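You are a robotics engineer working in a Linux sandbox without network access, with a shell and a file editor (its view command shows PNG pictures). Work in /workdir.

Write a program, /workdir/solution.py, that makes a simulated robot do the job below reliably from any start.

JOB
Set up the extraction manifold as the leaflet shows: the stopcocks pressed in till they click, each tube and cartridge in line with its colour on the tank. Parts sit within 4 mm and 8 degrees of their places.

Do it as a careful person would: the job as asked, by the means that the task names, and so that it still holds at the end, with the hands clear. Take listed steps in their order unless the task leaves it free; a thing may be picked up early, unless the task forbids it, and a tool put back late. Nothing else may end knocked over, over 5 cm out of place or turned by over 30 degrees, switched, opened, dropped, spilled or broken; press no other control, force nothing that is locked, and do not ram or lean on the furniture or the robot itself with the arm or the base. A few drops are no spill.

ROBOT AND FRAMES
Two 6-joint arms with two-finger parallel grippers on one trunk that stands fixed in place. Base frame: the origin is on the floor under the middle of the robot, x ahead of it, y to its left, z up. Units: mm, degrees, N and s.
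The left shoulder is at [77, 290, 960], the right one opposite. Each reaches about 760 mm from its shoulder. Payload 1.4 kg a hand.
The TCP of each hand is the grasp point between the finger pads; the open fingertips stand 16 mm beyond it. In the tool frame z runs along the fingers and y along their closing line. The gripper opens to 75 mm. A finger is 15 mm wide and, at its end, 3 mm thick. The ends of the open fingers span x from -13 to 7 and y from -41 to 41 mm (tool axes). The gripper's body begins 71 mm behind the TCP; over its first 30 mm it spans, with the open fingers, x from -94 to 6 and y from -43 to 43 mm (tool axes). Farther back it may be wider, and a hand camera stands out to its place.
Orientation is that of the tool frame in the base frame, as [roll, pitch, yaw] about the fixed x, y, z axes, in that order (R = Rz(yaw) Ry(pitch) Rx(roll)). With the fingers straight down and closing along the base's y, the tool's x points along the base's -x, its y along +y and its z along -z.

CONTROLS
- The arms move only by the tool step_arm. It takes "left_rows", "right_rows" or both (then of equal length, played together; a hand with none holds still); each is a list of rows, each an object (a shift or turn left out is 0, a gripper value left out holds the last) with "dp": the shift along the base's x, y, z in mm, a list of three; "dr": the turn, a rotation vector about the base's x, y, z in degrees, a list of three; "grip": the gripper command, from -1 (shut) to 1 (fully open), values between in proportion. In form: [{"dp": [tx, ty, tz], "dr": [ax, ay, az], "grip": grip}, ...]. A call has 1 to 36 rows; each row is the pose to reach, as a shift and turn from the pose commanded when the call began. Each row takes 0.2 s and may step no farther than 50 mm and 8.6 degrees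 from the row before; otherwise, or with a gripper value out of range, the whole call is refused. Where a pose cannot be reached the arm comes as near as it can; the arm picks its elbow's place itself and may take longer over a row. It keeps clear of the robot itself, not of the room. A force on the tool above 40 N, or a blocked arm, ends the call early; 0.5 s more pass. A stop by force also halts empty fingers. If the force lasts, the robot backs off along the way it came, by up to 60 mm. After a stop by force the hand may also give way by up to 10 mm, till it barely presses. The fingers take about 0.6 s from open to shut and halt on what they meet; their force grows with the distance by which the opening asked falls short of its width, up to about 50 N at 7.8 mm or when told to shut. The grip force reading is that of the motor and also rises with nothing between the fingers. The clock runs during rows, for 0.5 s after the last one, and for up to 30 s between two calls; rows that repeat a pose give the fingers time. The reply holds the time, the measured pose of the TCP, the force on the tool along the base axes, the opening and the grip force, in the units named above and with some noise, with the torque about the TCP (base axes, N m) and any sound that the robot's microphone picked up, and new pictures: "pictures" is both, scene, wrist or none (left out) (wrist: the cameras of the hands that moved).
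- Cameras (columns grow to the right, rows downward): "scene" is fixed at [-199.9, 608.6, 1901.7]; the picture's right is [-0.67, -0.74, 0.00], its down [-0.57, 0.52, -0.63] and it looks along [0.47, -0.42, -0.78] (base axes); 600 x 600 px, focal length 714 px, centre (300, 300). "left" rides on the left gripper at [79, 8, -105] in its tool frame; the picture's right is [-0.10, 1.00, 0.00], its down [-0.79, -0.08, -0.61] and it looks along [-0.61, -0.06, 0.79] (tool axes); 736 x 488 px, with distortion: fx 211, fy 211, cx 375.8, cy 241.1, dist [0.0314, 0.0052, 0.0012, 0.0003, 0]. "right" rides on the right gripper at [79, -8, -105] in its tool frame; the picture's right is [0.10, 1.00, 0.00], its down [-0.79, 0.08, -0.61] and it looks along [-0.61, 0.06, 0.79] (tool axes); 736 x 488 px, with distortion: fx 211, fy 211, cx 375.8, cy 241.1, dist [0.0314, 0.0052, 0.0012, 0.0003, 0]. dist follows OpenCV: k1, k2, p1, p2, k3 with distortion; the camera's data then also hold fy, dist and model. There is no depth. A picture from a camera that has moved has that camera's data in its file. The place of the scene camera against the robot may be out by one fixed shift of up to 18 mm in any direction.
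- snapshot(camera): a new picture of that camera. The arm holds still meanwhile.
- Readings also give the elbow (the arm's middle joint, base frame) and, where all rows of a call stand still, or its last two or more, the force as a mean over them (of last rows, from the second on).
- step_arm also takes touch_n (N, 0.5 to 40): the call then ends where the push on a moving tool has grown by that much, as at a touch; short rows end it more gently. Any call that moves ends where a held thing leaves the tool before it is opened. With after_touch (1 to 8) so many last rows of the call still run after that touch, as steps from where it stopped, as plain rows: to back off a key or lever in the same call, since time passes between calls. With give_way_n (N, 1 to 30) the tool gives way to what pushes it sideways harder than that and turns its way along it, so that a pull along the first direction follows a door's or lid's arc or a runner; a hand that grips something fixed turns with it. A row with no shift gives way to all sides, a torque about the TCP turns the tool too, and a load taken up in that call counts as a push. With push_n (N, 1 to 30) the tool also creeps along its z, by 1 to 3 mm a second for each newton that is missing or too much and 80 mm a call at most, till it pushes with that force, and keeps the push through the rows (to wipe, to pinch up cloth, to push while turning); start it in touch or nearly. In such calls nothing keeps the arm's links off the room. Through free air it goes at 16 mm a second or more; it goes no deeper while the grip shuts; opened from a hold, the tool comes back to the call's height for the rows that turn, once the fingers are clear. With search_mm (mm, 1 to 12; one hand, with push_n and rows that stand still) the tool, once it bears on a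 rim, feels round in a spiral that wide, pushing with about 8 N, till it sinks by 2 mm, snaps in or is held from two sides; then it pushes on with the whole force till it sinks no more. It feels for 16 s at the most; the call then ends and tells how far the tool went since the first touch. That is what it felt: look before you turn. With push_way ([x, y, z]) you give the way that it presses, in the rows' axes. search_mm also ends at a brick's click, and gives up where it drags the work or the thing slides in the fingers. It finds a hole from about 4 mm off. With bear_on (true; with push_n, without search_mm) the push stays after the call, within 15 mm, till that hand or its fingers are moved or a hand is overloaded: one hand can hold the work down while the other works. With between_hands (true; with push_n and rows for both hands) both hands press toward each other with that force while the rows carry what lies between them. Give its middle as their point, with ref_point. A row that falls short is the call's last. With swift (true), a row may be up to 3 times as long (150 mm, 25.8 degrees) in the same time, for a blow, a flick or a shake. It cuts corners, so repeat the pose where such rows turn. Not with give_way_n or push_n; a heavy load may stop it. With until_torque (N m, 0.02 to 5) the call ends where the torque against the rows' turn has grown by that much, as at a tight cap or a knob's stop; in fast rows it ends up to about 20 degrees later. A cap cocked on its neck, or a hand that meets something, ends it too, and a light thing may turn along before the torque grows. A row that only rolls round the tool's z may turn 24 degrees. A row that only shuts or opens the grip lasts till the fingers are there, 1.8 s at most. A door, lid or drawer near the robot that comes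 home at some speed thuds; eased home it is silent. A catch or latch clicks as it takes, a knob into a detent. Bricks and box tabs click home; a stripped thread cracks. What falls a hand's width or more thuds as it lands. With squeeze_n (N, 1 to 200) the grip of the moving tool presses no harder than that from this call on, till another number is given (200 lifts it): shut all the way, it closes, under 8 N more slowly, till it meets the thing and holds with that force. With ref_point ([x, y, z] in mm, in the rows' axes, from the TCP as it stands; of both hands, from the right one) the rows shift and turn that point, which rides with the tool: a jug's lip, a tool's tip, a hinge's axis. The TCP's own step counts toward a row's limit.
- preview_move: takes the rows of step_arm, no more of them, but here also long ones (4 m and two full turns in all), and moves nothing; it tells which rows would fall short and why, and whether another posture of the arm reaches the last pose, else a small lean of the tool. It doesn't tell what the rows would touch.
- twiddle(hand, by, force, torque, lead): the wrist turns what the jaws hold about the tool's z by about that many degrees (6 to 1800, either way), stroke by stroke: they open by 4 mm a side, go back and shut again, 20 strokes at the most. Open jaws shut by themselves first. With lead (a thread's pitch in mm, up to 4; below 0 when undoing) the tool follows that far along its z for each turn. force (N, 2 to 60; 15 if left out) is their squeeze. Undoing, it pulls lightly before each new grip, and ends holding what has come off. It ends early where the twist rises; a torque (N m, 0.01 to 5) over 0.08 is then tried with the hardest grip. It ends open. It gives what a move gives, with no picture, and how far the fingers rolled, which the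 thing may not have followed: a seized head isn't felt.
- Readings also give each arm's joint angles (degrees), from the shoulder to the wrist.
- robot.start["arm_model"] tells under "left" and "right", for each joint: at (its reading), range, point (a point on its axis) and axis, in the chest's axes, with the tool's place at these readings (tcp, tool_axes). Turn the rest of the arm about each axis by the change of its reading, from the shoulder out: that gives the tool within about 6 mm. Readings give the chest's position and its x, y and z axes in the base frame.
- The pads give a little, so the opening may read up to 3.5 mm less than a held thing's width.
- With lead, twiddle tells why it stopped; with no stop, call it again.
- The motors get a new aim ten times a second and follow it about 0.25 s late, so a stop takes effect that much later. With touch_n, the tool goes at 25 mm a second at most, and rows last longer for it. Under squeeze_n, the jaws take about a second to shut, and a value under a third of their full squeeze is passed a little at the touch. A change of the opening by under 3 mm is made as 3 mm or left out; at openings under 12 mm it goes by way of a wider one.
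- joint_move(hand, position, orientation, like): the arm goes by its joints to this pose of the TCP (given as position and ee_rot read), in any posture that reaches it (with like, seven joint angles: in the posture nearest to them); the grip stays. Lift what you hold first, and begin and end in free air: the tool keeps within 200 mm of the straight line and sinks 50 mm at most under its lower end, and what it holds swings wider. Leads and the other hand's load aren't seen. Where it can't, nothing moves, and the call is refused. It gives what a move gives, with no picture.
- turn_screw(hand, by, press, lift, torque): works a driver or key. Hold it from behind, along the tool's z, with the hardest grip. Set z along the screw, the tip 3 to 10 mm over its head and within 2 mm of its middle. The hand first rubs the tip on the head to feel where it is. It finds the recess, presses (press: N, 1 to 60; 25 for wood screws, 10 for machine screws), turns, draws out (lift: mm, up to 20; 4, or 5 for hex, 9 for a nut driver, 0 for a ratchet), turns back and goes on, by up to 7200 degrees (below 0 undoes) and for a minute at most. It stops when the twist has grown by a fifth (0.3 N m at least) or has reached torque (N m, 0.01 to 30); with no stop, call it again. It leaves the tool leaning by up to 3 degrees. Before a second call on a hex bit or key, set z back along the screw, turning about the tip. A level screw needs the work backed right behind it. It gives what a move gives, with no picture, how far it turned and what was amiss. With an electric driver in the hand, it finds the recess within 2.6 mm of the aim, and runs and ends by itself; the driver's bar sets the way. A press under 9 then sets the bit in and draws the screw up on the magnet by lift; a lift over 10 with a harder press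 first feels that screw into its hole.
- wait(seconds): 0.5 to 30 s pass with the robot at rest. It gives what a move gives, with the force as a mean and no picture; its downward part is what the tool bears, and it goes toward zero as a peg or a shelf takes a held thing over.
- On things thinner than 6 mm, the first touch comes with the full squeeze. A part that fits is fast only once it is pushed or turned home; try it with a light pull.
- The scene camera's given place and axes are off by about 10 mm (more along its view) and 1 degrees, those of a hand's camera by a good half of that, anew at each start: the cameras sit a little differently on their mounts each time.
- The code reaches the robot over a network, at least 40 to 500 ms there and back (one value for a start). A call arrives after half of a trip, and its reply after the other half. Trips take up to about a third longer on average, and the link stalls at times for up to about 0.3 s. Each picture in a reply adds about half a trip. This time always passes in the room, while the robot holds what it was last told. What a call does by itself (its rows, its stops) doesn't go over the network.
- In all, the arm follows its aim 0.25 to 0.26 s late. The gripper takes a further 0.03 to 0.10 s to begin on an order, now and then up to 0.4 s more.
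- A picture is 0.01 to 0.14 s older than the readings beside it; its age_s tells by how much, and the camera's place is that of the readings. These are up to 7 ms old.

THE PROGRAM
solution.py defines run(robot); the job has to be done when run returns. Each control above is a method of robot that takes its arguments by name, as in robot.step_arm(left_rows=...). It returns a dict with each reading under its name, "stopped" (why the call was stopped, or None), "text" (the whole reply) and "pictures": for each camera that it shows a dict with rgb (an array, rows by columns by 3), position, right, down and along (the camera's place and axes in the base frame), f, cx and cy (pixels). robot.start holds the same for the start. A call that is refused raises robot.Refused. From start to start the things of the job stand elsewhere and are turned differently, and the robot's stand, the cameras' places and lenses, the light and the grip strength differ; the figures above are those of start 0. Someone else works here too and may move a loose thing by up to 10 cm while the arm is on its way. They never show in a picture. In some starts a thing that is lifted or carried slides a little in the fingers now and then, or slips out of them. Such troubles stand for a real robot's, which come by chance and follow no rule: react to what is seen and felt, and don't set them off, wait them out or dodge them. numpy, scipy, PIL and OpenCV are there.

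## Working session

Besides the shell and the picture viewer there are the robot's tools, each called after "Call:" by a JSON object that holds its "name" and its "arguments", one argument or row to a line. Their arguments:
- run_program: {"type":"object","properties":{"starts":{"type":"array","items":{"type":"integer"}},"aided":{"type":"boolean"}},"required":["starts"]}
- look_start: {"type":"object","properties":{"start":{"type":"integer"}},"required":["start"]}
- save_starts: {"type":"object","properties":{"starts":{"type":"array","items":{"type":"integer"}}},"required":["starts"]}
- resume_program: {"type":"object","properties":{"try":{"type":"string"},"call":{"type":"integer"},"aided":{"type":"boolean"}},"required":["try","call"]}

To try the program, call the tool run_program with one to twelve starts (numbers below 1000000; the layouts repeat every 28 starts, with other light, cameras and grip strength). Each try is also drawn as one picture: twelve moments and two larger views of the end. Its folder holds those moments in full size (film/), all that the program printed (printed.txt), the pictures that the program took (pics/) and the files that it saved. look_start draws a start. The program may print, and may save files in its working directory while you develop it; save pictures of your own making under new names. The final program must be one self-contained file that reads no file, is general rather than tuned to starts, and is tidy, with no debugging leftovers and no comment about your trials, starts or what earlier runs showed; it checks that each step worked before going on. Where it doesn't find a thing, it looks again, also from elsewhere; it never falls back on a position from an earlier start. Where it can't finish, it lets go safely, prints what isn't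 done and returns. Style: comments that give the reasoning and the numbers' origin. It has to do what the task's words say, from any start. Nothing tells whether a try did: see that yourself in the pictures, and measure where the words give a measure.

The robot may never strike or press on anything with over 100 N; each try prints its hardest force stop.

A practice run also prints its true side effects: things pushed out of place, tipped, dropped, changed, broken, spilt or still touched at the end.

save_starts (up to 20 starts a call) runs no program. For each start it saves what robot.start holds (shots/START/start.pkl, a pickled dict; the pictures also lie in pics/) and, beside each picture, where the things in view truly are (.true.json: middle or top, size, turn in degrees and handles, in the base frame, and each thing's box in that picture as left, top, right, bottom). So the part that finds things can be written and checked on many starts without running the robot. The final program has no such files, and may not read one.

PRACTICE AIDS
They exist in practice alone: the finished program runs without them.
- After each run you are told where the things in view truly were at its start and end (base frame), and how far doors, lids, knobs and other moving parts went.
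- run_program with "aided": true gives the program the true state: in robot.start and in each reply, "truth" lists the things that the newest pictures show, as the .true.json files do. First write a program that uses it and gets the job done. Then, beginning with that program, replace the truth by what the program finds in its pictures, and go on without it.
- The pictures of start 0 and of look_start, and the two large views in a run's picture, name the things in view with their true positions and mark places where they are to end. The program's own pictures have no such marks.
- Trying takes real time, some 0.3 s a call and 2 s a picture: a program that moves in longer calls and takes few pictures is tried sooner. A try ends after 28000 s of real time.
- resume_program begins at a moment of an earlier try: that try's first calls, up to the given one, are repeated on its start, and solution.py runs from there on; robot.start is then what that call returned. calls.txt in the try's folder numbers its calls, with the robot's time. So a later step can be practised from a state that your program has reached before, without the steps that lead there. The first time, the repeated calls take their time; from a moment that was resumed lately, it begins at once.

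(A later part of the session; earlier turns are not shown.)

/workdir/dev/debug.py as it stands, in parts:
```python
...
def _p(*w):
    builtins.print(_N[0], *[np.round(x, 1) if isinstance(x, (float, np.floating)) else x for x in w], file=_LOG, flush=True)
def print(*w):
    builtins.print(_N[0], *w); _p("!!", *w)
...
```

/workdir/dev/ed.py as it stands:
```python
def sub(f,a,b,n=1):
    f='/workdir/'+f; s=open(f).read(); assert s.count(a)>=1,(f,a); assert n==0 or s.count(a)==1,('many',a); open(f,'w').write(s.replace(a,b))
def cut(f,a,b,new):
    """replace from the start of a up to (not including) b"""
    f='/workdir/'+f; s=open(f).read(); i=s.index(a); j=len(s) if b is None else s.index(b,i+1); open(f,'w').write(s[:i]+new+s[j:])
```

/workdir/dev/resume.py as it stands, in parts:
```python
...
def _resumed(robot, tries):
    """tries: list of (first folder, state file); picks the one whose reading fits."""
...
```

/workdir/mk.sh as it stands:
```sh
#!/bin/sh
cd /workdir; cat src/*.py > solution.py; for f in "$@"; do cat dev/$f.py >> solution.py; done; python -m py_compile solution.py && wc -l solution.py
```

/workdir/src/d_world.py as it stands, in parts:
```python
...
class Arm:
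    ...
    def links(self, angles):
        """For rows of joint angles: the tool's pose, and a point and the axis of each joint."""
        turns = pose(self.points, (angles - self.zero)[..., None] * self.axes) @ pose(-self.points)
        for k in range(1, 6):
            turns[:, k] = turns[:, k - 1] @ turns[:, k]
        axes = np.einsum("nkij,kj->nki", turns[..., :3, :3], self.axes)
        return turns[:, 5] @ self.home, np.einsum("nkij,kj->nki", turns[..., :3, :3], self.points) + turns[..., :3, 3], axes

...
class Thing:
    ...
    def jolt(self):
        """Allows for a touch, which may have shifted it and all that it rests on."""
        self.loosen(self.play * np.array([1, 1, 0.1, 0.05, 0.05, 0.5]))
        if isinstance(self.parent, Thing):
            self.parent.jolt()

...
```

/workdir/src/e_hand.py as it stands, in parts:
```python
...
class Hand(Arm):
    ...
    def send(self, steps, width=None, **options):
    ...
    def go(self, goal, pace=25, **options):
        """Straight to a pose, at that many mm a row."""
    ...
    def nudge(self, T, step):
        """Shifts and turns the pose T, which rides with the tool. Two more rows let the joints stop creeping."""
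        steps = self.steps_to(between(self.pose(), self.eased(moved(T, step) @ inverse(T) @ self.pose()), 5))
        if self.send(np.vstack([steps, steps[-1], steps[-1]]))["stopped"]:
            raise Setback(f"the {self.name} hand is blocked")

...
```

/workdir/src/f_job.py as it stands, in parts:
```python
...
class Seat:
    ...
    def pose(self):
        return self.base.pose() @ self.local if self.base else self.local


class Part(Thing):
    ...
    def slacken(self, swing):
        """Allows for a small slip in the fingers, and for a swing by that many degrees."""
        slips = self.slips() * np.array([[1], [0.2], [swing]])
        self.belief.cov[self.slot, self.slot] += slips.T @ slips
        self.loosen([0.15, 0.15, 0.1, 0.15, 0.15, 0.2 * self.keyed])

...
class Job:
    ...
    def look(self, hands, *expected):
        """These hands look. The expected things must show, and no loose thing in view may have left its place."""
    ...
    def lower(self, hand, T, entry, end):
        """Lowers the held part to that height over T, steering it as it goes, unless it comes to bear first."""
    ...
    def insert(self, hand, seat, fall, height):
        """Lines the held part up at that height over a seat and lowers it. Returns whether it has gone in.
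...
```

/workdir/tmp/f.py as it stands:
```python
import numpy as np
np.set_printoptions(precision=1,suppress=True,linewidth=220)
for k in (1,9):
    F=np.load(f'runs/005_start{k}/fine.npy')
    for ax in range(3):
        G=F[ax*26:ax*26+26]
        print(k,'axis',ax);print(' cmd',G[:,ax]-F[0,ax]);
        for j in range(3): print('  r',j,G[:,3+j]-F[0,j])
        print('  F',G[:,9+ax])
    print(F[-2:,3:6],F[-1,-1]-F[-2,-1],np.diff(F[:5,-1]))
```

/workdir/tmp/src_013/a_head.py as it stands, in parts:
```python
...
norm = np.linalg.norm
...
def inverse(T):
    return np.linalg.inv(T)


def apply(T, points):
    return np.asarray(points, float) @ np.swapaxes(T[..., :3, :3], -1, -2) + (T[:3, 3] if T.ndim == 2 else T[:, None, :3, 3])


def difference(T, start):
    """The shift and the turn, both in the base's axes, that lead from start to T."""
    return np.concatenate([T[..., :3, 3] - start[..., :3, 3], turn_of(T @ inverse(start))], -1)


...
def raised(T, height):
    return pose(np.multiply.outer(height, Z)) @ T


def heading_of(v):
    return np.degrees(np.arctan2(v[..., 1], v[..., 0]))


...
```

View /workdir/tmp/s0.png

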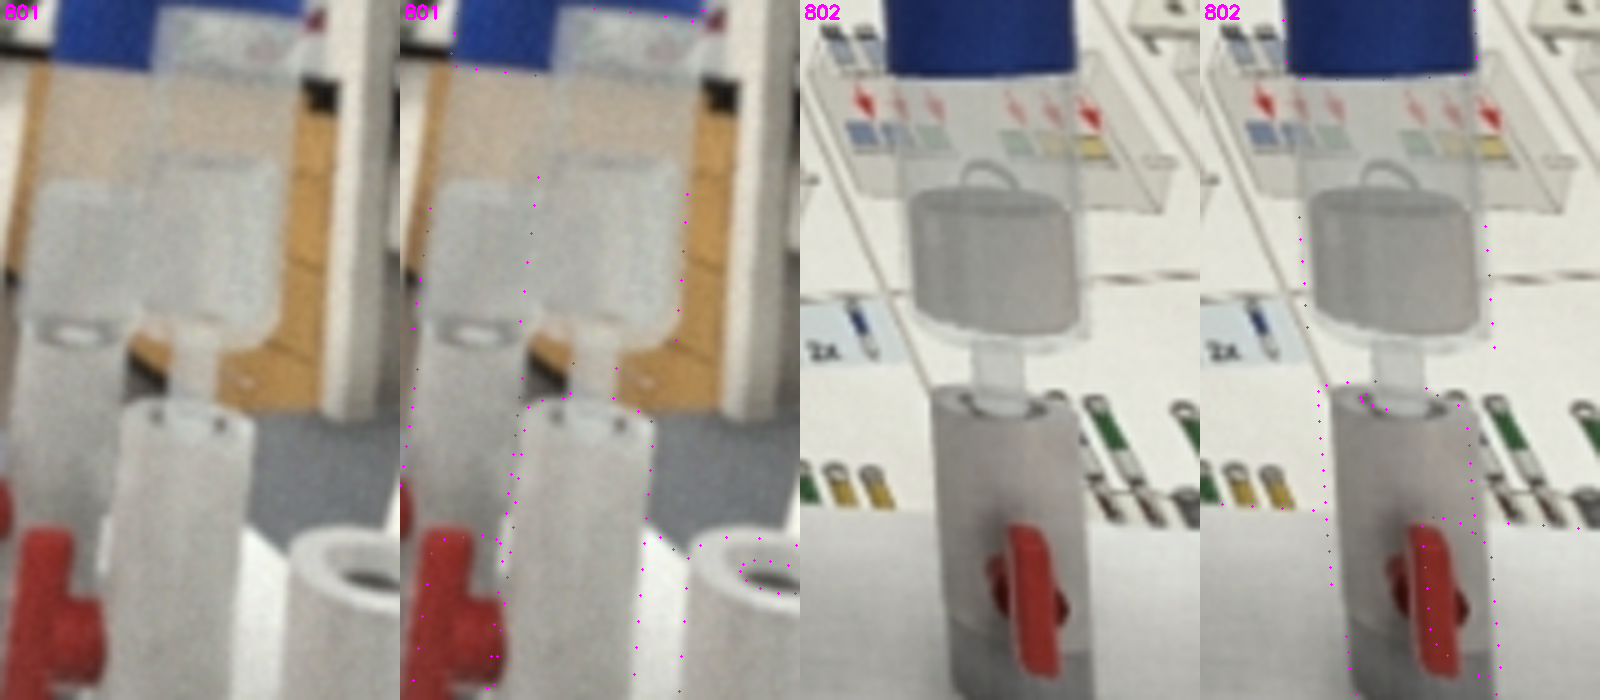

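```bash
cd /workdir && cat > dev/ex8.py <<'E'

def _aims(hand, forces):
    tool, points, axes = hand.links(hand.angles[None])
    levers = np.cross(axes[0], tool[0, :3, 3] - points[0]) / 1000
    return difference(hand.links(hand.angles - np.degrees(np.outer(forces, levers @ Z / hand.STIFFNESS)))[0], tool[0])
def _exp(robot):
    job = _resumed(robot, TRIES); hand = [h for h in job.hands if h.held][0]; part = hand.held; seat = part.seat
    rng = np.random.default_rng(0); out = open("out.txt", "w"); k = 0
    for i in range(72):
        r = (0, 1, 2, 3)[i % 4]; a = rng.uniform(0, 360); aside = apply(pose(degrees=a * Z), r * X)
        height = seat.entry + 7
        for _ in range(4):
            for h in (hand, hand.other): h.look()
            step = difference(raised(pose(aside) @ seat.pose(), height), part.pose())
            if norm(step[:2]) < 1.5 and abs(step[2]) < 3 and norm(step[3:]) < 1.5: break
            hand.nudge(part.pose(), step)
        job.lower(hand, pose(aside) @ seat.pose(), seat.entry, 3); seat.base.jolt()
        for h in (hand, hand.other): h.look()
        miss = difference(part.pose(), seat.pose()); line = [i, r, round(a), "A", miss[:3].round(1), "IN" if miss[2] < 5.5 else "--"]
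        if miss[2] >= 5.5:
            m = "BCD"[k % 3]; k += 1; held0 = inverse(hand.pose()) @ part.pose()
            if m == "B":
                rows = _aims(hand, [3, 6, 9, 11, 11, 11, 8, 5, 2, 0, 0]); rows[-3:, 2] -= 3; rep = hand.send(rows)
            elif m == "C":
                f = np.r_[2, 4, 6, [7] * 18, 5, 3, 1, 0, 0]; rows = _aims(hand, f); t = np.arange(18)
                rows[3:21, :2] += (1 + t / 9)[:, None] * np.c_[np.cos(t * np.pi / 3), np.sin(t * np.pi / 3)] - miss[:2] * 0.7
                rows[21:, :2] -= miss[:2] * 0.7; rows[-3:, 2] -= 3; rep = hand.send(rows)
            else:
                rep = hand.send(np.zeros((2, 6)), push_n=6, search_mm=3, push_way=[0, 0, -1]); _p(rep["text"][:400])
            part.slacken(3); seat.base.jolt()
            for h in (hand, hand.other): h.look()
            miss = difference(part.pose(), seat.pose())
            line += [m, miss.round(1), "IN" if miss[2] < 5.5 else "--", "F", hand.force, "slip", difference(inverse(held0) @ inverse(hand.pose()) @ part.pose(), np.eye(4)).round(1), rep["stopped"]]
        builtins.print(*line, file=out, flush=True)
        hand.go(raised(hand.pose(), seat.entry + 10 - miss[2]), 5)
        if norm(miss[:2]) > 8: break
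_run = _exp
DEBUG_STATE = True
TRIES = [("016_start30", "016_start30/s0792.pkl")]
E
./mk.sh debug resume ex8
```

```text
1640 solution.py
```

Call:
{"name": "resume_program", "arguments": {
  "try": "016_start30",
  "call": 792
}}

```text
start 30: the program ran to its end; ended at 1351 s after 58 calls; force stops 0; side effects: spe cart0 is still touched; picture: runs/017_start30/film.png
truly, at the start (base frame, mm): manifold tank middle [549.0, 67.0, 802.0], turned -92.0 degrees; manifold rack middle [551.0, -272.0, 803.0], turned -94.0 degrees; manifold lid middle [433.0, 365.0, 780.0], turned -91.0 degrees; collection tube middle [557.0, 303.0, 798.0], turned -91.0 degrees; collection tube middle [559.0, 423.0, 798.0], turned -91.0 degrees; collection tube middle [559.0, 463.0, 798.0], turned -91.0 degrees; collection tube middle [558.0, 343.0, 798.0], turned -91.0 degrees; collection tube middle [557.0, 263.0, 798.0], turned -91.0 degrees; collection tube middle [558.0, 383.0, 798.0], turned -91.0 degrees; extraction cartridge middle [443.0, -244.0, 785.0], turned -94.0 degrees; extraction cartridge middle [435.0, -364.0, 785.0], turned -94.0 degrees; extraction cartridge middle [440.0, -284.0, 785.0], turned -94.0 degrees; extraction cartridge middle [448.0, -164.0, 785.0], turned -94.0 degrees; extraction cartridge middle [446.0, -204.0, 785.0], turned -94.0 degrees; extraction cartridge middle [437.0, -324.0, 785.0], turned -94.0 degrees; stopcock middle [380.0, -159.0, 768.0], turned -94.0 degrees
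truly, at the end (base frame, mm): manifold tank middle [549.0, 67.0, 802.0], turned -92.0 degrees; manifold rack middle [564.0, 79.0, 803.0], turned -92.0 degrees; manifold lid middle [561.0, 77.0, 869.0], turned -91.0 degrees; collection tube middle [565.0, 143.0, 804.0], turned -102.0 degrees; collection tube middle [567.0, 173.0, 804.0], turned -92.0 degrees; collection tube middle [564.0, 113.0, 804.0], turned -121.0 degrees; collection tube middle [561.0, -15.0, 804.0], turned -143.0 degrees; extraction cartridge middle [568.0, 143.0, 937.0], turned -46.0 degrees; extraction cartridge middle [564.0, 170.0, 937.0], turned -30.0 degrees; extraction cartridge middle [440.0, -284.0, 785.0], turned -94.0 degrees; extraction cartridge middle [448.0, -164.0, 785.0], turned -94.0 degrees; extraction cartridge middle [446.0, -204.0, 785.0], turned -94.0 degrees; extraction cartridge middle [437.0, -324.0, 785.0], turned -94.0 degrees; stopcock middle [560.0, 171.0, 892.0], turned -92.0 degrees; stopcock middle [559.0, 142.0, 892.0], turned -110.0 degrees; stopcock middle [558.0, 111.0, 892.0], turned -92.0 degrees
real 1727
```

```bash
cd /workdir; cat runs/017_start30/out.txt; cut -c1-200 runs/017_start30/log.txt | tail -75
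```

```text
0 0 229 A [ 0.1 -0.2  7.2] -- B [-0.5 -0.7 -0.3 -0.8  0.9 -0.3] IN F [-3.7 -2.7  0. ] slip [ 0.5 -0.2 -0.3 -0.3 -0.3 -0. ] None
1 1 97 A [1.5 2.1 8. ] -- C [-1.1  0.1  2.1  1.5 -1.3  0.1] IN F [-1.1 -0.7  0.8] slip [-2.2  1.9  0.6  1.6  2.2  0. ] None
2 2 15 A [2.2 0.4 8. ] -- D [ 8.4  4.5 -0.4  3.4 -5.   0.7] IN F [2.6 2.3 5.9] slip [ 0.5 -0.5  0.2 -0.7 -1.1 -0.1] None
7     step r 3 [-0.3  0.  -2.6] [-0.   0.  -0.1]  -> [564.0, 141.6, 980.3] F [-1.9, -1.6, 3.0] w 17.8 60.0 
8     step r 3 [ 0.4 -1.1 -2.5] [-0.2  0.2 -0.1]  -> [565.0, 140.6, 980.0] F [-0.5, 0.0, 2.8] w 17.8 59.9 
9     step r 3 [-0.3 -0.4 -2.5] [-0.2  0.2 -0.1]  -> [565.3, 141.1, 979.7] F [-2.7, -2.2, 2.6] w 17.8 59.9 
10     step r 3 [0.  0.  4.2] [0. 0. 0.]  -> [565.3, 140.2, 979.9] F [-3.5, -3.4, -0.9] w 17.8 60.4 
10 * lower cartridge 3.0 [ 0.3  0.1  6.9  0.   0.  -0.1] [-3.7 -2.8 -0.9]
11   look r jump [-0.1  0.   0.1] tube B 1.00 lid 0.93 stopc 0.32 cartr* 0.50 cartr 1.00 held [ 0.3 -0.3  0.2 -0.3 -0.4 -0. ]
12   look l jump [-0.1  0.   0.1] tube B 1.00 lid 0.87 stopc 0.68 cartr* 0.67 cartr 1.00 held [ 0.1 -0.1 -0.  -0.  -0.1 -0. ]
13     step r 11 [ 0.  0. -3.] [-0.  0.  0.]  -> [563.1, 139.2, 973.0] F [-4.1, -3.3, 0.4] w 17.8 59.7 
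14   JUMP r scene [ 3.  2. -1.  0.  0.  0.]
14   look r jump [ 1.2  1.2 -0.4] tube B 1.00 lid 0.88 stopc 0.56 cartr* 0.55 cartr 1.00 held [ 1.2 -0.6 -0.4 -0.7 -1.  -0. ]
15   JUMP l scene [0. 1. 0. 0. 0. 0.]
15   look l jump [ 0.2  0.9 -0.2] tube B 1.00 lid 0.88 stopc 0.68 cartr* 0.78 cartr 1.00 held [-0.7  0.4  0.1  0.4  0.8  0. ]
16     step r 4 [ 0.1 -0.3 18.4] [ 0. -0. -0.]  -> [565.1, 141.3, 990.2] F [-3.7, -1.8, -1.8] w 17.8 60.0 
17   look r jump [ 0.7 -0.1 -0.7] tube B 1.00 lid 0.83 stopc 0.33 cartr* 0.54 cartr 1.00 held [ 0.  -0.   0.4 -0.   0.  -0. ]
18   look l jump [ 0. -0.  0.] tube B 1.00 lid 0.89 stopc 0.68 cartr* 0.78 cartr 0.97 held [-0.   0.  -0.   0.   0.1  0. ]
19     step r 3 [-3.2 -1.2 -2.5] [ 0.6 -0.6  0.3]  -> [562.3, 138.4, 984.2] F [3.8, 2.8, 0.1] w 17.8 59.8 
20   look r jump [-0.1  0.2 -0.7] tube B 1.00 lid 0.96 stopc 0.32 cartr* 0.48 cartr 0.89 held [-0.  -0.  -0.4  0.  -0.  -0. ]
21   look l jump [ 0. -0. -0.] tube B 1.00 lid 0.90 stopc 0.68 cartr* 0.94 cartr 1.00 held [-0.2  0.1 -0.   0.   0.1  0. ]
22     step r 4 [0.1 1.3 5. ] [ 0.6 -0.6  0.3]  -> [562.7, 139.3, 989.0] F [0.2, 1.9, -0.8] w 17.8 60.4 
23   look r jump [ 0.5 -0.3 -0.4] tube B 1.00 lid 0.91 stopc 0.30 cartr* 0.57 cartr 1.00 held [-0.1 -0.1  0.4 -0.  -0.   0. ]
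24   look l jump [-0.  0.  0.] tube B 1.00 lid 0.90 stopc 0.64 cartr* 0.94 cartr 0.97 held [-0.   0.  -0.   0.1  0.1  0. ]
25     step r 3 [-0.5  0.6 -2.6] [-0.   0.1  0.1]  -> [562.7, 139.8, 989.0] F [2.4, 2.0, 0.9] w 17.8 60.2 
26     step r 3 [-0.4  0.2 -2.5] [-0.1  0.1  0. ]  -> [561.6, 140.1, 986.7] F [3.1, 1.2, 0.0] w 17.8 60.1 
27     step r 3 [ 0.5 -0.  -2.5] [-0.1  0.1 -0. ]  -> [562.4, 140.6, 987.5] F [-3.2, -1.8, 0.9] w 17.8 60.1 
28     step r 3 [-0.  -0.4 -2.5] [-0.1  0.1 -0. ]  -> [562.0, 140.0, 984.8] F [0.7, 0.3, 0.9] w 17.8 60.1 
29     step r 3 [ 0.4  0.1 -2.5] [-0.  0.  0.]  -> [562.4, 140.5, 981.0] F [-2.7, -2.5, -0.9] w 17.8 60.1 
30     step r 3 [ 0.2 -0.2 -2.5] [ 0. -0.  0.]  -> [563.5, 140.1, 980.3] F [0.6, -0.3, 2.5] w 17.8 60.2 
31     step r 3 [-0.6  0.  -2.5] [-0.1  0.1  0. ]  -> [564.1, 140.9, 980.6] F [1.7, 0.8, 2.3] w 17.8 60.2 
32     step r 3 [0.  0.  4.5] [0. 0. 0.]  -> [564.1, 140.2, 981.5] F [-0.4, -0.2, -1.3] w 17.8 59.9 
32 * lower cartridge 3.0 [ 2.2  0.9  8.5  0.7 -0.9 -0. ] [-0.6 -0.5 -0.8]
33   look r jump [ 0.1 -0.  -0.4] tube B 1.00 lid 0.96 stopc 0.32 cartr* 0.43 cartr 1.00 held [ 0.1 -0.3 -0.3 -0.1 -0.2 -0. ]
34   JUMP l cartridge [-0.9  0.5 -0.   0.   0.   0. ]
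34   look l jump [-0.1 -0.1  0. ] tube B 1.00 lid 0.89 stopc 0.73 cartr* 0.94 cartr 1.00 held [-0.5  0.2  0.   0.  -0.1 -0. ]
35     step r 26 [-1.1 -1.4 -3. ] [-0.  0. -0.]  -> [560.6, 137.2, 975.0] F [-1.2, -0.6, 0.6] w 17.8 59.9 
36   look r jump [-0.1  0.  -0. ] tube B 1.00 lid 0.85 stopc 0.53 cartr* 0.50 cartr 0.88 held [-0.5  1.3  0.   0.5  0.8  0. ]
37   JUMP l cartridge [-1.9  1.1  1.   1.   1.7  0. ]
37   look l jump [ 0.  -0.1 -0.1] tube B 1.00 lid 0.90 stopc 0.73 cartr* 0.94 cartr 0.97 held [-1.7  0.6  0.5  1.2  1.4 -0. ]
38     step r 4 [-0.  -0.2 16. ] [ 0. -0.  0.]  -> [560.9, 138.7, 991.5] F [1.0, 0.0, -2.0] w 17.8 59.5 
39   JUMP r scene [ 1. -2. -1.  0.  0.  0.]
39   look r jump [ 1.  -1.3 -1.2] tube B 1.00 lid 0.82 stopc 0.30 cartr* 0.57 cartr 1.00 held [ 0.1  0.3 -0.2 -0.  -0.   0. ]
40   look l jump [-0.1 -0.1  0. ] tube B 1.00 lid 0.87 stopc 0.73 cartr* 0.83 cartr 1.00 held [ 0.  -0.  -0.  -0.  -0.1  0. ]
41     step r 5 [ 2.9  1.6 -2.6] [-1.9  1.9 -0.1]  -> [564.1, 140.4, 993.9] F [0.5, -0.3, 0.8] w 17.8 59.1 
42   look r jump [0.1 0.2 0.8] tube B 1.00 lid 0.84 stopc 0.45 cartr* 0.64 cartr 1.00 held [-0.   0.  -0.4 -0.   0.  -0. ]
43   look l jump [-0. -0. -0.] tube B 1.00 lid 0.88 stopc 0.64 cartr* 0.78 cartr 1.00 held [ 0.  -0.  -0.   0.   0.1 -0. ]
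44     step r 4 [ 0.2 -0.4 -5.4] [-0.5  0.  -0.1]  -> [564.2, 139.6, 987.8] F [-3.0, -3.5, -1.0] w 17.8 59.8 
45   look r jump [ 0.4 -0.1  0.2] tube B 1.00 lid 0.86 stopc 0.30 cartr* 0.57 cartr 1.00 held [-0.1 -0.2  0.   0.  -0.1 -0. ]
46   look l jump [-0.  0.  0.] tube B 1.00 lid 0.88 stopc 0.64 cartr* 0.83 cartr 1.00 held [ 0.2 -0.1 -0.  -0.  -0.1  0. ]
47     step r 3 [ 0.2  0.3 -2.6] [ 0.1 -0.1 -0.1]  -> [563.8, 139.5, 983.8] F [0.8, 0.7, 1.3] w 17.8 59.8 
48     step r 3 [ 0.8  0.5 -2.5] [ 0.2 -0.2 -0.1]  -> [564.9, 139.5, 981.7] F [0.9, 0.7, 1.2] w 17.8 60.3 
49     step r 3 [-0.   0.3 -2.6] [ 0.1 -0.1 -0.1]  -> [565.2, 140.9, 980.8] F [-1.9, -1.2, 2.1] w 17.8 59.4 
50     step r 3 [-0.3 -0.8 -2.5] [-0.   0.  -0.1]  -> [566.7, 141.7, 980.9] F [3.9, 2.4, 1.9] w 17.8 60.1 
51     step r 3 [-1.6 -1.6 -2.5] [-0.3  0.4 -0. ]  -> [565.0, 141.0, 981.1] F [-1.9, -0.1, -0.6] w 17.8 60.0 
52     step r 3 [0.  0.  4.4] [0. 0. 0.]  -> [564.3, 140.3, 981.6] F [-0.1, -0.5, -1.5] w 17.8 60.2 
52 * lower cartridge 3.0 [-0.   1.2  8.5  0.5 -0.7  0.1] [-0.5 -0.8 -0.4]
53   look r jump [ 0.7 -0.1 -0.4] tube B 1.00 lid 0.87 stopc 0.30 cartr* 0.46 cartr 1.00 held [ 0.   0.1  0.3 -0.1  0.  -0. ]
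54   look l jump [-0.1  0.   0. ] tube B 1.00 lid 0.89 stopc 0.64 cartr* 0.94 cartr 1.00 held [ 0.2 -0.1 -0.1 -0.  -0.1  0. ]
55     step r 2 [0. 0. 0.] [0. 0. 0.] {'push_n': 6, 'search_mm': 3, 'push_way': [0, 0, -1]} -> [566.9, 139.2, 969.0] F [3.3, 2.3, 5.7] w 17.6 60.2 ('EXTRA', {'the right tool went since the first touch
55 time_s: 1346.7
left_position: [568.8, 246.1, 954.2]
left_ee_rot: [176.8, 48.6, -169.3]
left_force: [0.4, -0.2, -0.1]
left_mean force: [0.09, 0.03, -0.12]
left_wrist_torque: [0.04, -0.01, -0.01]
left_width: 19.1
left_finger_force: 0.1
left_joint angles: [11.0, 23.4, 0.0, 92.6, 18.3, 109.2, 15.0]
left_elbow: [182.9, 276.0, 1202.1]
right_position: [566.9, 139.2, 969.0]
right_ee_rot: [-158.3, 75.9, -1
56   JUMP r scene [-2.  0.  3.  0.  0.  0.]
56   look r jump [-1.8  0.1  3. ] lid 0.82 stopc 0.56 cartr* 0.39 cartr 0.95 held [ 1.7 -1.2  0.2 -1.  -1.5 -0.1]
57   JUMP l scene [-1. -1.  0.  0.  0.  0.]
57   JUMP l cartridge [-0.9  0.5 -0.1  0.   0.   0. ]
57   look l jump [-0.4 -0.6  0.3] tube B 1.00 lid 0.85 stopc 0.68 cartr* 0.71 cartr 0.97 held [-1.2  0.7 -0.   0.3  0.4  0. ]
58     step r 4 [ 0.2 -0.2 18.5] [-0. -0. -0.]  -> [565.0, 136.1, 971.5] F [2.7, 3.1, -0.8] w 17.6 60.1 
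```

```bash
cd /workdir && python - <<'E'
import sys; sys.path.insert(0,'dev')
from ed import *
sub('dev/ex8.py','m = "BCD"[k % 3]; k += 1;','m = "BCE"[k % 3]; k += 1;')
sub('dev/ex8.py','''                rep = hand.send(np.zeros((2, 6)), push_n=6, search_mm=3, push_way=[0, 0, -1]); _p(rep["text"][:400])''','''                f = np.r_[2, 4, 6, 8, 9, 10, 10, 10, 10, 7, 4, 2, 0, 0]; rows = _aims(hand, f); rows[:, :2] -= np.minimum(np.arange(14) / 6, 1)[:, None] * miss[:2]
                rows[-3:, 2] -= 3; rep = hand.send(rows)''')
sub('dev/ex8.py','r = (0, 1, 2, 3)[i % 4]','r = (0, 1, 2, 1.5)[i % 4]')
sub('dev/ex8.py','range(72)','range(48)')
sub('dev/ex8.py','rep["stopped"]]','rep["stopped"], "cock", heading_of(seat.base.pose()[:3, 0]).round(), "lid", job.lid.pose()[:3, 3].round(1)]')
E
./mk.sh debug resume ex8
```

```text
1641 solution.py
```

Call:
{"name": "resume_program", "arguments": {
  "try": "016_start30",
  "call": 792
}}

```text
start 30: the program ran to its end; ended at 2466 s after 951 calls; force stops 0; side effects: spe cart0 is still touched; picture: runs/018_start30/film.png
truly, at the start (base frame, mm): manifold tank middle [549.0, 67.0, 802.0], turned -92.0 degrees; manifold rack middle [551.0, -272.0, 803.0], turned -94.0 degrees; manifold lid middle [433.0, 365.0, 780.0], turned -91.0 degrees; collection tube middle [557.0, 303.0, 798.0], turned -91.0 degrees; collection tube middle [559.0, 423.0, 798.0], turned -91.0 degrees; collection tube middle [559.0, 463.0, 798.0], turned -91.0 degrees; collection tube middle [558.0, 343.0, 798.0], turned -91.0 degrees; collection tube middle [557.0, 263.0, 798.0], turned -91.0 degrees; collection tube middle [558.0, 383.0, 798.0], turned -91.0 degrees; extraction cartridge middle [443.0,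 -244.0, 785.0], turned -94.0 degrees; extraction cartridge middle [435.0, -364.0, 785.0], turned -94.0 degrees; extraction cartridge middle [440.0, -284.0, 785.0], turned -94.0 degrees; extraction cartridge middle [448.0, -164.0, 785.0], turned -94.0 degrees; extraction cartridge middle [446.0, -204.0, 785.0], turned -94.0 degrees; extraction cartridge middle [437.0, -324.0, 785.0], turned -94.0 degrees; stopcock middle [380.0, -159.0, 768.0], turned -94.0 degrees
truly, at the end (base frame, mm): manifold tank middle [549.0, 67.0, 802.0], turned -92.0 degrees; manifold rack middle [563.0, 79.0, 803.0], turned -92.0 degrees; manifold lid middle [561.0, 77.0, 869.0], turned -92.0 degrees; collection tube middle [565.0, 143.0, 804.0], turned -102.0 degrees; collection tube middle [567.0, 173.0, 804.0], turned -92.0 degrees; collection tube middle [564.0, 113.0, 804.0], turned -121.0 degrees; collection tube middle [560.0, -15.0, 804.0], turned -143.0 degrees; extraction cartridge middle [564.0, 143.0, 951.0], turned -56.0 degrees; extraction cartridge middle [564.0, 171.0, 937.0], turned -35.0 degrees; extraction cartridge middle [440.0, -284.0, 785.0], turned -94.0 degrees; extraction cartridge middle [448.0, -164.0, 785.0], turned -94.0 degrees; extraction cartridge middle [446.0, -204.0, 785.0], turned -94.0 degrees; extraction cartridge middle [437.0, -324.0, 785.0], turned -94.0 degrees; stopcock middle [560.0, 171.0, 892.0], turned -93.0 degrees; stopcock middle [559.0, 142.0, 892.0], turned -110.0 degrees; stopcock middle [558.0, 111.0, 892.0], turned -93.0 degrees
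real 2298
```

```bash
cd /workdir; cat runs/018_start30/out.txt
```

```text
0 0 229 A [-0.5 -0.3  7.2] -- B [-0.6 -0.9 -0.6 -1.1  1.  -0.3] IN F [-3.2 -2.9 -0.3] slip [ 0.4 -0.3  0.3 -0.2 -0.3 -0. ] None cock -93.0 lid [563.9  73.4 836.8]
1 1 97 A [-1.1  0.   6.3] -- C [-1.1 -0.6 -0.9  0.6 -0.2  0.7] IN F [2.4 1.7 0.1] slip [-1.7  1.1  0.5  0.8  1.4  0. ] None cock -94.0 lid [563.8  73.5 836.9]
2 2 15 A [3.9 1.4 8. ] -- E [ 2.1 -0.3  8.   0.9 -1.6 -0.2] -- F [ 0.3 -0.1  0.7] slip [-0.   0.2 -0.1  0.1  0.1  0. ] None cock -94.0 lid [564.2  73.9 836.9]
3 1.5 6 A [-0.7 -1.9  5.1] IN
4 0 293 A [-0.  -1.7  4.6] IN
5 1 329 A [-1.2 -2.5  6.4] -- B [-0.  -1.9 -0.3 -1.2  1.1 -0.8] IN F [-2.1 -1.7 -0.8] slip [-1.1  0.2  0.   0.3  0.9 -0. ] None cock -94.0 lid [562.9  72.4 837.2]
6 2 218 A [-1.3 -1.1  7.1] -- C [ 0.1 -0.5 -0.8  2.2 -1.6  0.1] IN F [1.1 0.8 0.4] slip [-3.1  2.2 -0.2  1.7  3.   0.1] None cock -94.0 lid [562.7  72.8 837.2]
7 1.5 263 A [ 0.2 -2.1  3.3] IN
8 0 196 A [0.5 1.2 8.1] -- E [ 0.2 -1.1  0.2  1.7 -1.  -0.2] IN F [-0.   0.4 -0.9] slip [-2.7  1.8 -0.1  1.4  2.5  0. ] None cock -95.0 lid [562.   72.7 837.4]
9 1 337 A [-0.9 -2.3  3.7] IN
10 2 294 A [-0.5 -2.8  2.6] IN
11 1.5 1 A [1.9 0.2 8.1] -- B [ 1.8  0.6  8.1  0.7 -0.7 -0.1] -- F [2.7 1.7 2.5] slip [-0.1  0.2  0.2  0.   0.3  0. ] None cock -95.0 lid [563.1  75.4 837.4]
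12 0 309 A [-0.9 -2.5  3.4] IN
13 1 12 A [-0.6 -2.5 -0.4] IN
14 2 263 A [-0.6 -3.6  6.3] -- C [-0.2 -1.4 -0.2  0.6 -0.1 -0.1] IN F [-3.8 -3.1 -0.6] slip [-1.8  1.3 -0.   0.9  1.9  0. ] None cock -95.0 lid [562.5  75.3 837.2]
15 1.5 63 A [2.5 4.  8.1] -- E [ 0.3  2.   8.1  1.6 -1.5 -0.1] -- F [3.1 2.2 1.7] slip [-0.9  0.5 -0.1  0.4  0.5 -0.2] None cock -95.0 lid [561.9  74.  837.3]
16 0 311 A [ 0.5 -0.2  7.3] -- B [ 0.8 -0.4  1.2  2.5 -1.8 -0. ] IN F [-3.6 -3.  -0.8] slip [-4.3  2.5  0.3  2.1  3.5 -0.1] None cock -95.0 lid [562.   74.  837.3]
17 1 195 A [-1.4 -1.9  6.2] -- C [-0.3 -1.7 -0.7 -0.7  0.5 -0.2] IN F [-3.8 -3.5 -0.6] slip [-1.5  1.   0.2  0.7  1.   0. ] None cock -95.0 lid [562.   74.8 837.2]
18 2 108 A [-1.6  2.6  8.3] -- E [-0.9  1.5  8.2  0.3 -0.2  0.6] -- F [-0.2 -0.4  0.9] slip [ 0.5  0.  -0.3 -0.1 -0.2  0.1] None cock -95.0 lid [561.9  74.  837.3]
19 1.5 152 A [-1.6 -1.5  7.1] -- B [-0.3 -1.8 -0.2  0.3 -0.1 -0.5] IN F [-2.4 -2.3 -0.6] slip [-1.6  1.   0.2  0.6  0.9 -0. ] None cock -95.0 lid [561.7  74.4 837.3]
20 0 10 A [-0.7 -0.7  7. ] -- C [-0.3 -1.9 -0.9 -0.4 -0.1  0.3] IN F [2.8 2.  0.7] slip [-0.5  0.4  0.2  0.3  0.4 -0. ] None cock -95.0 lid [562.4  75.3 837.4]
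21 1 45 A [1.9 2.5 8.1] -- E [-0.3  0.4  8.1  0.8 -1.4 -0. ] -- F [-2.8 -1.6 -0.2] slip [-1.   0.5  0.1  0.5  0.4 -0. ] None cock -95.0 lid [562.3  75.3 837.4]
22 2 241 A [-0.4 -1.7  5.2] IN
23 1.5 233 A [-0.9 -2.6  1. ] IN
24 0 222 A [1.2 1.9 8.2] -- B [-1.4 -2.5 -0.6 -0.5  0.  -0.1] IN F [-1.4 -1.3 -0.7] slip [-0.7  0.4  0.6  0.3 -0.   0.1] None cock -96.0 lid [563.3  76.3 837.5]
25 1 138 A [-0.2  2.   8.2] -- C [-1.2  1.6  8.2  1.1 -0.4  0.4] -- F [-3.7 -3.1  0.8] slip [-0.3  0.   0.4 -0.   0.2 -0. ] None cock -96.0 lid [563.4  76.3 837.4]
26 2 359 A [6.  2.4 1.7] IN
27 1.5 353 A [ 1.1 -1.5  8.9] -- E [-0.4 -1.7  1.8  2.5 -1.3 -0.3] IN F [-1.9 -2.  -0.1] slip [-3.5  1.7  0.5  1.5  2.7 -0.1] None cock -96.0 lid [562.5  76.2 837.4]
28 0 247 A [-0.9 -2.7  1.8] IN
29 1 234 A [-1.7  0.9 10.4] -- B [-1.5  0.5  8.3  0.3 -0.1  0.1] -- F [-1.5 -1.2  0.7] slip [ 0.1  0.2 -0.  -0.1 -0.1 -0.1] None cock -96.0 lid [562.8  77.1 837.4]
30 2 248 A [-0.3 -3.2  1.8] IN
31 1.5 140 A [-5.4  2.8 -0.5] IN
32 0 49 A [-1.7 -2.8  6.4] -- C [-0.9 -3.2 -0.7 -1.1  0.4 -0.1] IN F [1.2 0.2 0.2] slip [-1.7  1.  -0.1  0.6  1.3 -0.1] None cock -96.0 lid [563.   77.2 837.4]
33 1 260 A [-0.8 -3.6  0.6] IN
34 2 189 A [-2.7  0.1 10. ] -- E [-1.2  1.5  8.3 -0.5  0.7  0.1] -- F [-4.2 -2.9 -0.8] slip [ 0.5 -0.6  0.1 -0.5 -1.2 -0. ] None cock -96.0 lid [562.7  77.5 837.4]
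35 1.5 112 A [-1.7  2.2  8.3] -- B [-1.   2.9  8.3  0.7 -0.4  0.1] -- F [2.6 2.3 3.2] slip [ 0.6 -0.3 -0.  -0.2 -0.1 -0. ] None cock -97.0 lid [562.9  77.4 837.4]
36 0 175 A [2.2 0.9 8.4] -- C [-0.8 -2.9 -0.5  0.2  0.3 -1.2] IN F [1.4 0.7 0. ] slip [-0.9  0.7  0.4  0.1  0.7 -0.9] None cock -97.0 lid [562.7  77.3 837.5]
37 1 320 A [-0.8 -3.9  0.8] IN
38 2 336 A [ 2.8 -1.   9. ] -- E [-0.9 -2.   2.4  0.1 -0.1 -0.9] IN F [-4.  -2.9 -0.9] slip [-2.4  1.1  0.5  0.9  1.5 -0.1] None cock -97.0 lid [562.1  78.1 837.5]
39 1.5 129 A [-1.6  2.   8.3] -- B [-0.9  2.2  8.3  0.4 -0.7  0.3] -- F [-1.8 -1.3  1.5] slip [-0.3  0.   0.3  0.1 -0.1 -0.2] None cock -97.0 lid [562.4  78.7 837.5]
40 0 206 A [-0.8 -3.1  2.4] IN
41 1 116 A [-0.6  1.2  8.3] -- C [-0.9  0.7  8.3  0.3  0.1  0.2] -- F [-1.3 -0.8  0.6] slip [ 0.2 -0.1 -0.1 -0.  -0.1  0.1] None cock -97.0 lid [562.1  79.1 837.5]
42 2 214 A [-0.8 -2.6  0.1] IN
43 1.5 122 A [-0.6  3.   8.4] -- E [-0.3  2.5  8.4  1.5 -0.6  0. ] -- F [-2.3 -1.1  1.1] slip [-1.4  0.7 -0.2  0.5  0.9 -0.5] None cock -97.0 lid [562.2  79.2 837.5]
44 0 141 A [-0.4  0.7  8.6] -- B [-0.9 -2.8  1.8 -0.3  0.1 -0.6] IN F [-3.3 -3.  -0.8] slip [-0.6  0.2 -0.1  0.2  0.3 -0. ] None cock -97.0 lid [561.9  79.6 837.6]
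45 1 320 A [1.7 1.1 9.8] -- C [-0.5 -1.7 -0.4  2.2 -1.2 -0.8] IN F [-1.1 -1.1 -0.6] slip [-2.5  1.3  0.2  1.2  2.1 -0.4] None cock -97.0 lid [561.1  78.2 837.6]
46 2 82 A [-3.5  5.2  3.1] IN
47 1.5 224 A [-1.9 -2.3  8.3] -- E [ 0.4 -1.1  2.7  2.7 -1.5 -0.3] IN F [-4.3 -3.6 -1.3] slip [-3.9  2.   0.3  1.7  3.9 -0.1] None cock -97.0 lid [561.   79.  837.5]
```

```bash
cd /workdir && grep "\* plan stop\|\* press\|!!\|\* pick stop\|\* release" runs/016_start30/log.txt | cut -c1-150 | awk '$1>380 && $1<740'; awk '$1>=462 && $1<=500' runs/016_start30/log.txt | cut -c1-170
```

```text
387 * release lid [ 0.  0.  0.  0. -0.  0.] rack [ 2.2  1.3 -0.9  0.  -0.6  0.1] real 666 cpu 93
389 * plan stopcock 15 left (60, 35) spin 0.0 fall 0 room [6.2 6.9] slack [66.1 63.5]
399 * pick stopcock 11.2 [-0.7  0.7  0.6 -0.3 -0.1  0.8]
435 * press True 22.3 [-4.   1.2 -1.4]
437 * release lid [ 0.4  0.4 -1.1  0.  -0.2  0.2] rack [ 2.2  1.4 -0.9  0.1 -0.6  0.1] real 781 cpu 106
439 * plan stopcock 16 left (70, 45) spin 0.0 fall 0 room [6.5 6.4] slack [ 56.9 104.7]
450 * pick stopcock 11.4 [-1.   0.8 -0.6  0.4  0.2 -0.8]
484 * press False 22.0 [0.2 0.1 3.3]
486 * release lid [ 0.5  0.2 -1.3 -0.  -0.2 -0. ] rack [ 2.3  1.4 -0.9  0.  -0.6 -0.1] real 907 cpu 118
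488 !! Setback: the stopcock has not clicked
488 * plan stopcock 16 left (80, 35) spin 0.0 fall 0 room [6.9 6.9] slack [68.4 61.3]
500 * pick stopcock 11.2 [ 0.2 -0.2  0.8 -2.1 -9.6 -0.2]
516 * press True 26.1 [-2.9  0.7 -0.1]
518 * release lid [ 0.8  0.2 -1.2  0.  -0.2  0.1] rack [ 2.3  1.4 -0.9  0.1 -0.6 -0. ] real 986 cpu 122
520 * plan stopcock 17 right (110, 55) spin 0.0 fall 0 room [7.  5.5] slack [391.8  30.2]
529 * pick stopcock 11.4 [-0.5  0.4  0.9 -0.3  0.  -0.7]
569 * press True 20.6 [3.  2.9 1.7]
571 * release lid [ 0.4 -0.1 -1.1 -0.1 -0.2 -0.1] rack [ 2.3  1.4 -0.9  0.  -0.6 -0.1] real 1132 cpu 135
573 * plan stopcock 18 right (120, 45) spin 0.0 fall 0 room [6.5 7. ] slack [351.2  41. ]
582 * pick stopcock 11.2 [-0.7  0.7 -0.1 -0.5  0.1 -0.2]
618 * press True 19.8 [-4.1 -3.6  0.8]
620 * release lid [ 0.7  0.2 -1.2 -0.1 -0.4  0. ] rack [ 2.3  1.4 -0.8  0.  -0.7 -0.1] real 1260 cpu 147
622 * plan stopcock 19 right (110, 45) spin 0.0 fall 0 room [6.5 7. ] slack [357.   53.1]
634 * pick stopcock 11.4 [-0.4  0.2 -0.1 -0.  -0.   0.6]
684 * press True 25.0 [-3.2 -2.8  0.2]
686 * release lid [ 1.   0.2 -1.1 -0.1 -0.7 -0.1] rack [ 2.4  1.3 -0.7  0.  -0.8 -0.1] real 1424 cpu 161
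688 * plan stopcock 20 right (110, 40) spin 0.0 fall 0 room [6.3 6.9] slack [327.8  48.9]
697 * pick stopcock 11.4 [-0.1  0.7  1.2 -0.6  0.1  0.5]
735 * press True 20.8 [-5.2 -2.   0.6]
737 * release lid [ 0.7  0.  -0.8 -0.2 -0.8 -0.1] rack [ 2.4  1.3 -0.6 -0.  -0.8 -0.1] real 1551 cpu 171
462     step l 3 [-0.2  0.1 -2.5] [-0.   0.   0.1]  -> [564.6, 144.5, 914.7] F [1.3, 0.2, 0.2] w 11.4 60.5 
463     step l 3 [ 0.8  0.  -2.5] [-0.  -0.   0.1]  -> [566.0, 144.3, 912.3] F [-2.6, 0.9, 0.2] w 11.4 59.5 
464     step l 3 [-0.2  0.2 -2.5] [-0.  -0.   0.1]  -> [565.6, 143.9, 909.2] F [-1.3, 1.3, -0.1] w 11.4 60.0 
465     step l 3 [ 0.2  0.5 -2.5] [-0.  0.  0.]  -> [565.9, 144.5, 907.6] F [0.5, 0.5, 1.6] w 11.4 60.2 
466     step l 3 [-0.   0.1 -2.3] [-0.   0.1  0. ]  -> [565.7, 144.4, 906.4] F [0.7, 0.5, 0.3] w 11.4 60.2 
467     step l 3 [ 0.1  0.2 -1.1] [-0.   0.1  0. ]  -> [565.6, 144.1, 904.4] F [-0.6, 0.3, 1.5] w 11.4 59.7 
467 * lower stopcock 3.0 [-0.3 -0.5  1.8  0.  -0.2 -0. ] [-0.3  0.4  1.5]
468   look l jump [0.4 0.5 0.1] tank 0.90 rack 0.35 lid 0.89 tube 0.05 stopc* 0.71 held [-0.  0. -0. -0. -0.  0.]
469   look r jump [ 0.  -0.1 -0.1] tank 0.57 tube B 1.00 rack 0.84 lid 0.83 stopc 0.59 stopc* 0.70 held [-0.  -0.1  0.1 -0.1  0.1 -0. ]
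470     step l 3 [ 0.  -0.1 -1.3] [-0.  0. -0.]  -> [566.3, 145.1, 903.9] F [-1.0, 0.6, 2.6] w 11.4 60.4 
470 * lower stopcock 0.8 [0.6 1.  1.4 0.1 0.1 0.1] [-2.9  0.9  1.9]
471     step l 5 [-6.7  2.  -5.9] [0.5 1.9 0. ]  -> [566.3, 145.9, 903.1] F [0.0, -0.6, 7.0] w 11.4 60.5 
472     step l 5 [-0.9  0.4 -0.9] [0.1 0.3 0. ]  -> [566.2, 145.5, 902.9] F [-4.4, 0.8, 4.1] w 11.4 60.8 
473     step l 5 [-9.8  2.8 -7.9] [0.7 2.7 0. ]  -> [565.0, 145.5, 902.4] F [1.3, -0.8, 6.9] w 11.4 59.8 
474     step l 5 [-4.6  1.7 -4.4] [0.5 1.3 0.1]  -> [565.3, 146.3, 901.5] F [-2.9, 0.5, 7.7] w 11.4 59.7 
475     step l 5 [-9.9  2.5 -7.1] [ 0.7  2.6 -0. ]  -> [563.4, 145.1, 900.1] F [-1.5, -0.2, 10.8] w 11.4 60.3 
476     step l 5 [-3.1  1.1 -2.3] [0.3 0.8 0. ]  -> [562.9, 145.5, 900.0] F [1.8, -1.5, 11.4] w 11.4 59.7 
477     step l 5 [-6.   2.4 -5. ] [0.6 1.6 0.1]  -> [562.5, 145.5, 898.9] F [1.9, -0.6, 14.3] w 11.4 60.0 
478     step l 5 [-6.3  1.8 -4.5] [0.5 1.6 0. ]  -> [562.6, 147.4, 898.5] F [-1.4, -0.7, 15.4] w 11.4 60.4 
479     step l 5 [-10.3   3.1  -6.2] [0.8 2.6 0.1]  -> [560.9, 147.0, 897.0] F [0.0, -0.2, 16.1] w 11.4 59.8 
480     step l 5 [-9.2  3.1 -5.4] [0.8 2.3 0.1]  -> [559.0, 147.0, 895.0] F [2.2, 0.2, 19.5] w 11.4 60.0 
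481     step l 5 [-5.7  2.2 -3.5] [0.5 1.4 0.1]  -> [559.0, 146.6, 894.1] F [-0.2, 0.0, 19.9] w 11.4 60.0 
482     step l 5 [-10.2   3.3  -5.2] [0.8 2.5 0.1]  -> [557.9, 147.7, 890.9] F [3.9, -0.9, 20.0] w 11.4 60.6 
483     step l 5 [-8.3  2.8 -4.4] [0.7 2.  0. ]  -> [557.9, 149.1, 888.2] F [3.2, -0.8, 22.0] w 11.4 60.3 
484     step l 15 [ 91.  -29.3  62.8] [ -7.6 -23.3  -0.6]  -> [566.1, 144.5, 904.2] F [0.2, 0.1, 3.3] w 11.4 60.1 
484 * press False 22.0 [0.2 0.1 3.3]
485     step l 2 [0. 0. 0.] [0. 0. 0.]  -> [567.3, 145.3, 904.9] F [-2.8, 0.9, -1.2] w 19.4 0.2 
486     step l 7 [-26.5  10.7  27.9] [-0.  0. -0.]  -> [542.4, 155.0, 930.1] F [4.2, -1.7, 0.4] w 19.4 0.0 
486 * release lid [ 0.5  0.2 -1.3 -0.  -0.2 -0. ] rack [ 2.3  1.4 -0.9  0.  -0.6 -0.1] real 907 cpu 118
487   look l jump [-0.1 -0.6 -0.4] tank 0.86 cartrB 0.69 rack 0.36 lid 0.83 tube 0.09 stopc 0.50 cartr 0.46 
488   look r jump [ 0.1  0.1 -0. ] tank 0.58 tube B 1.00 rack 0.81 lid 0.83 stopc 0.43 
488 !! Setback: the stopcock has not clicked
488 * plan stopcock 16 left (80, 35) spin 0.0 fall 0 room [6.9 6.9] slack [68.4 61.3]
489     step r 8 [ 60.  -74.6 -10.3] [  0.2   0.8 -45.1]  -> [576.9, -17.9, 973.4] F [-2.8, -1.6, -1.0] w 20.9 0.0 
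490     step r 1 [-0.3 -1.2 -5.1] [-0.1  0.3 -0.9]  -> [576.7, -19.2, 968.4] F [2.3, 0.9, 0.9] w 20.9 0.1 
490 * watch right [575.9 -27.  964.3] (15, 50)
491     step l 1 [-0.   0.1 12. ] [-0.  0. -0.]  -> [541.4, 154.6, 940.1] F [-0.1, 0.7, -1.2] w 19.4 0.0 
492     step l 3 [23.5 -8.1  2.8] [ 4.1 10.2  8.6]  -> [565.3, 147.9, 946.6] F [-4.6, 1.9, -1.4] w 26.4 0.0 
493   look l jump [0.1 1.3 0.5] tank 0.85 tube B 1.00 rack 0.12 lid 0.92 stopc 0.42 
494     step l 4 [-0.5 -2.3 -9.2] [0.1 0.4 0.5]  -> [564.0, 146.3, 938.2] F [-0.1, -0.5, 0.6] w 26.4 0.1 
495     step l 3 [ 0.5 -1.  -3.1] [ 0.1 -0.2  0.3]  -> [563.0, 145.2, 932.0] F [2.9, -1.2, 0.5] w 26.4 0.1 
496     step l 3 [ 1.2 -0.1  1.3] [-0.3 -0.2 -0.2]  -> [566.1, 144.7, 936.2] F [2.7, -0.4, 1.8] w 26.4 0.1 
497     step l 6 [ -1.2   0.2 -31.3] [ 0.   0.3 -0.1]  -> [564.1, 144.1, 905.4] F [-0.6, 0.0, 0.1] w 26.4 0.1 
498   look l jump [ 0.3  0.7 -0. ] tank 0.89 tube B 1.00 cartrB 0.69 rack 0.37 lid 0.89 tube 0.00 stopc 0.48 
499     step l 2 [0. 0. 0.] [0. 0. 0.]  -> [564.6, 144.5, 905.0] F [-2.9, 1.6, -0.2] w 11.2 59.9 
500   JUMP l stopcock [ 1.   5.6  3.   9.9 -1.7  0. ]
500   look l jump [-0.1 -0.1 -0.1] tank 0.89 tube B 1.00 cartrB 0.69 rack 0.39 lid 0.87 tube 0.20 stopc 0.91 stopc* 0.00 held [ 1.   5.6  3.   9.9 -1.7  0. ]
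500 * pick stopcock 11.2 [ 0.2 -0.2  0.8 -2.1 -9.6 -0.2]
```

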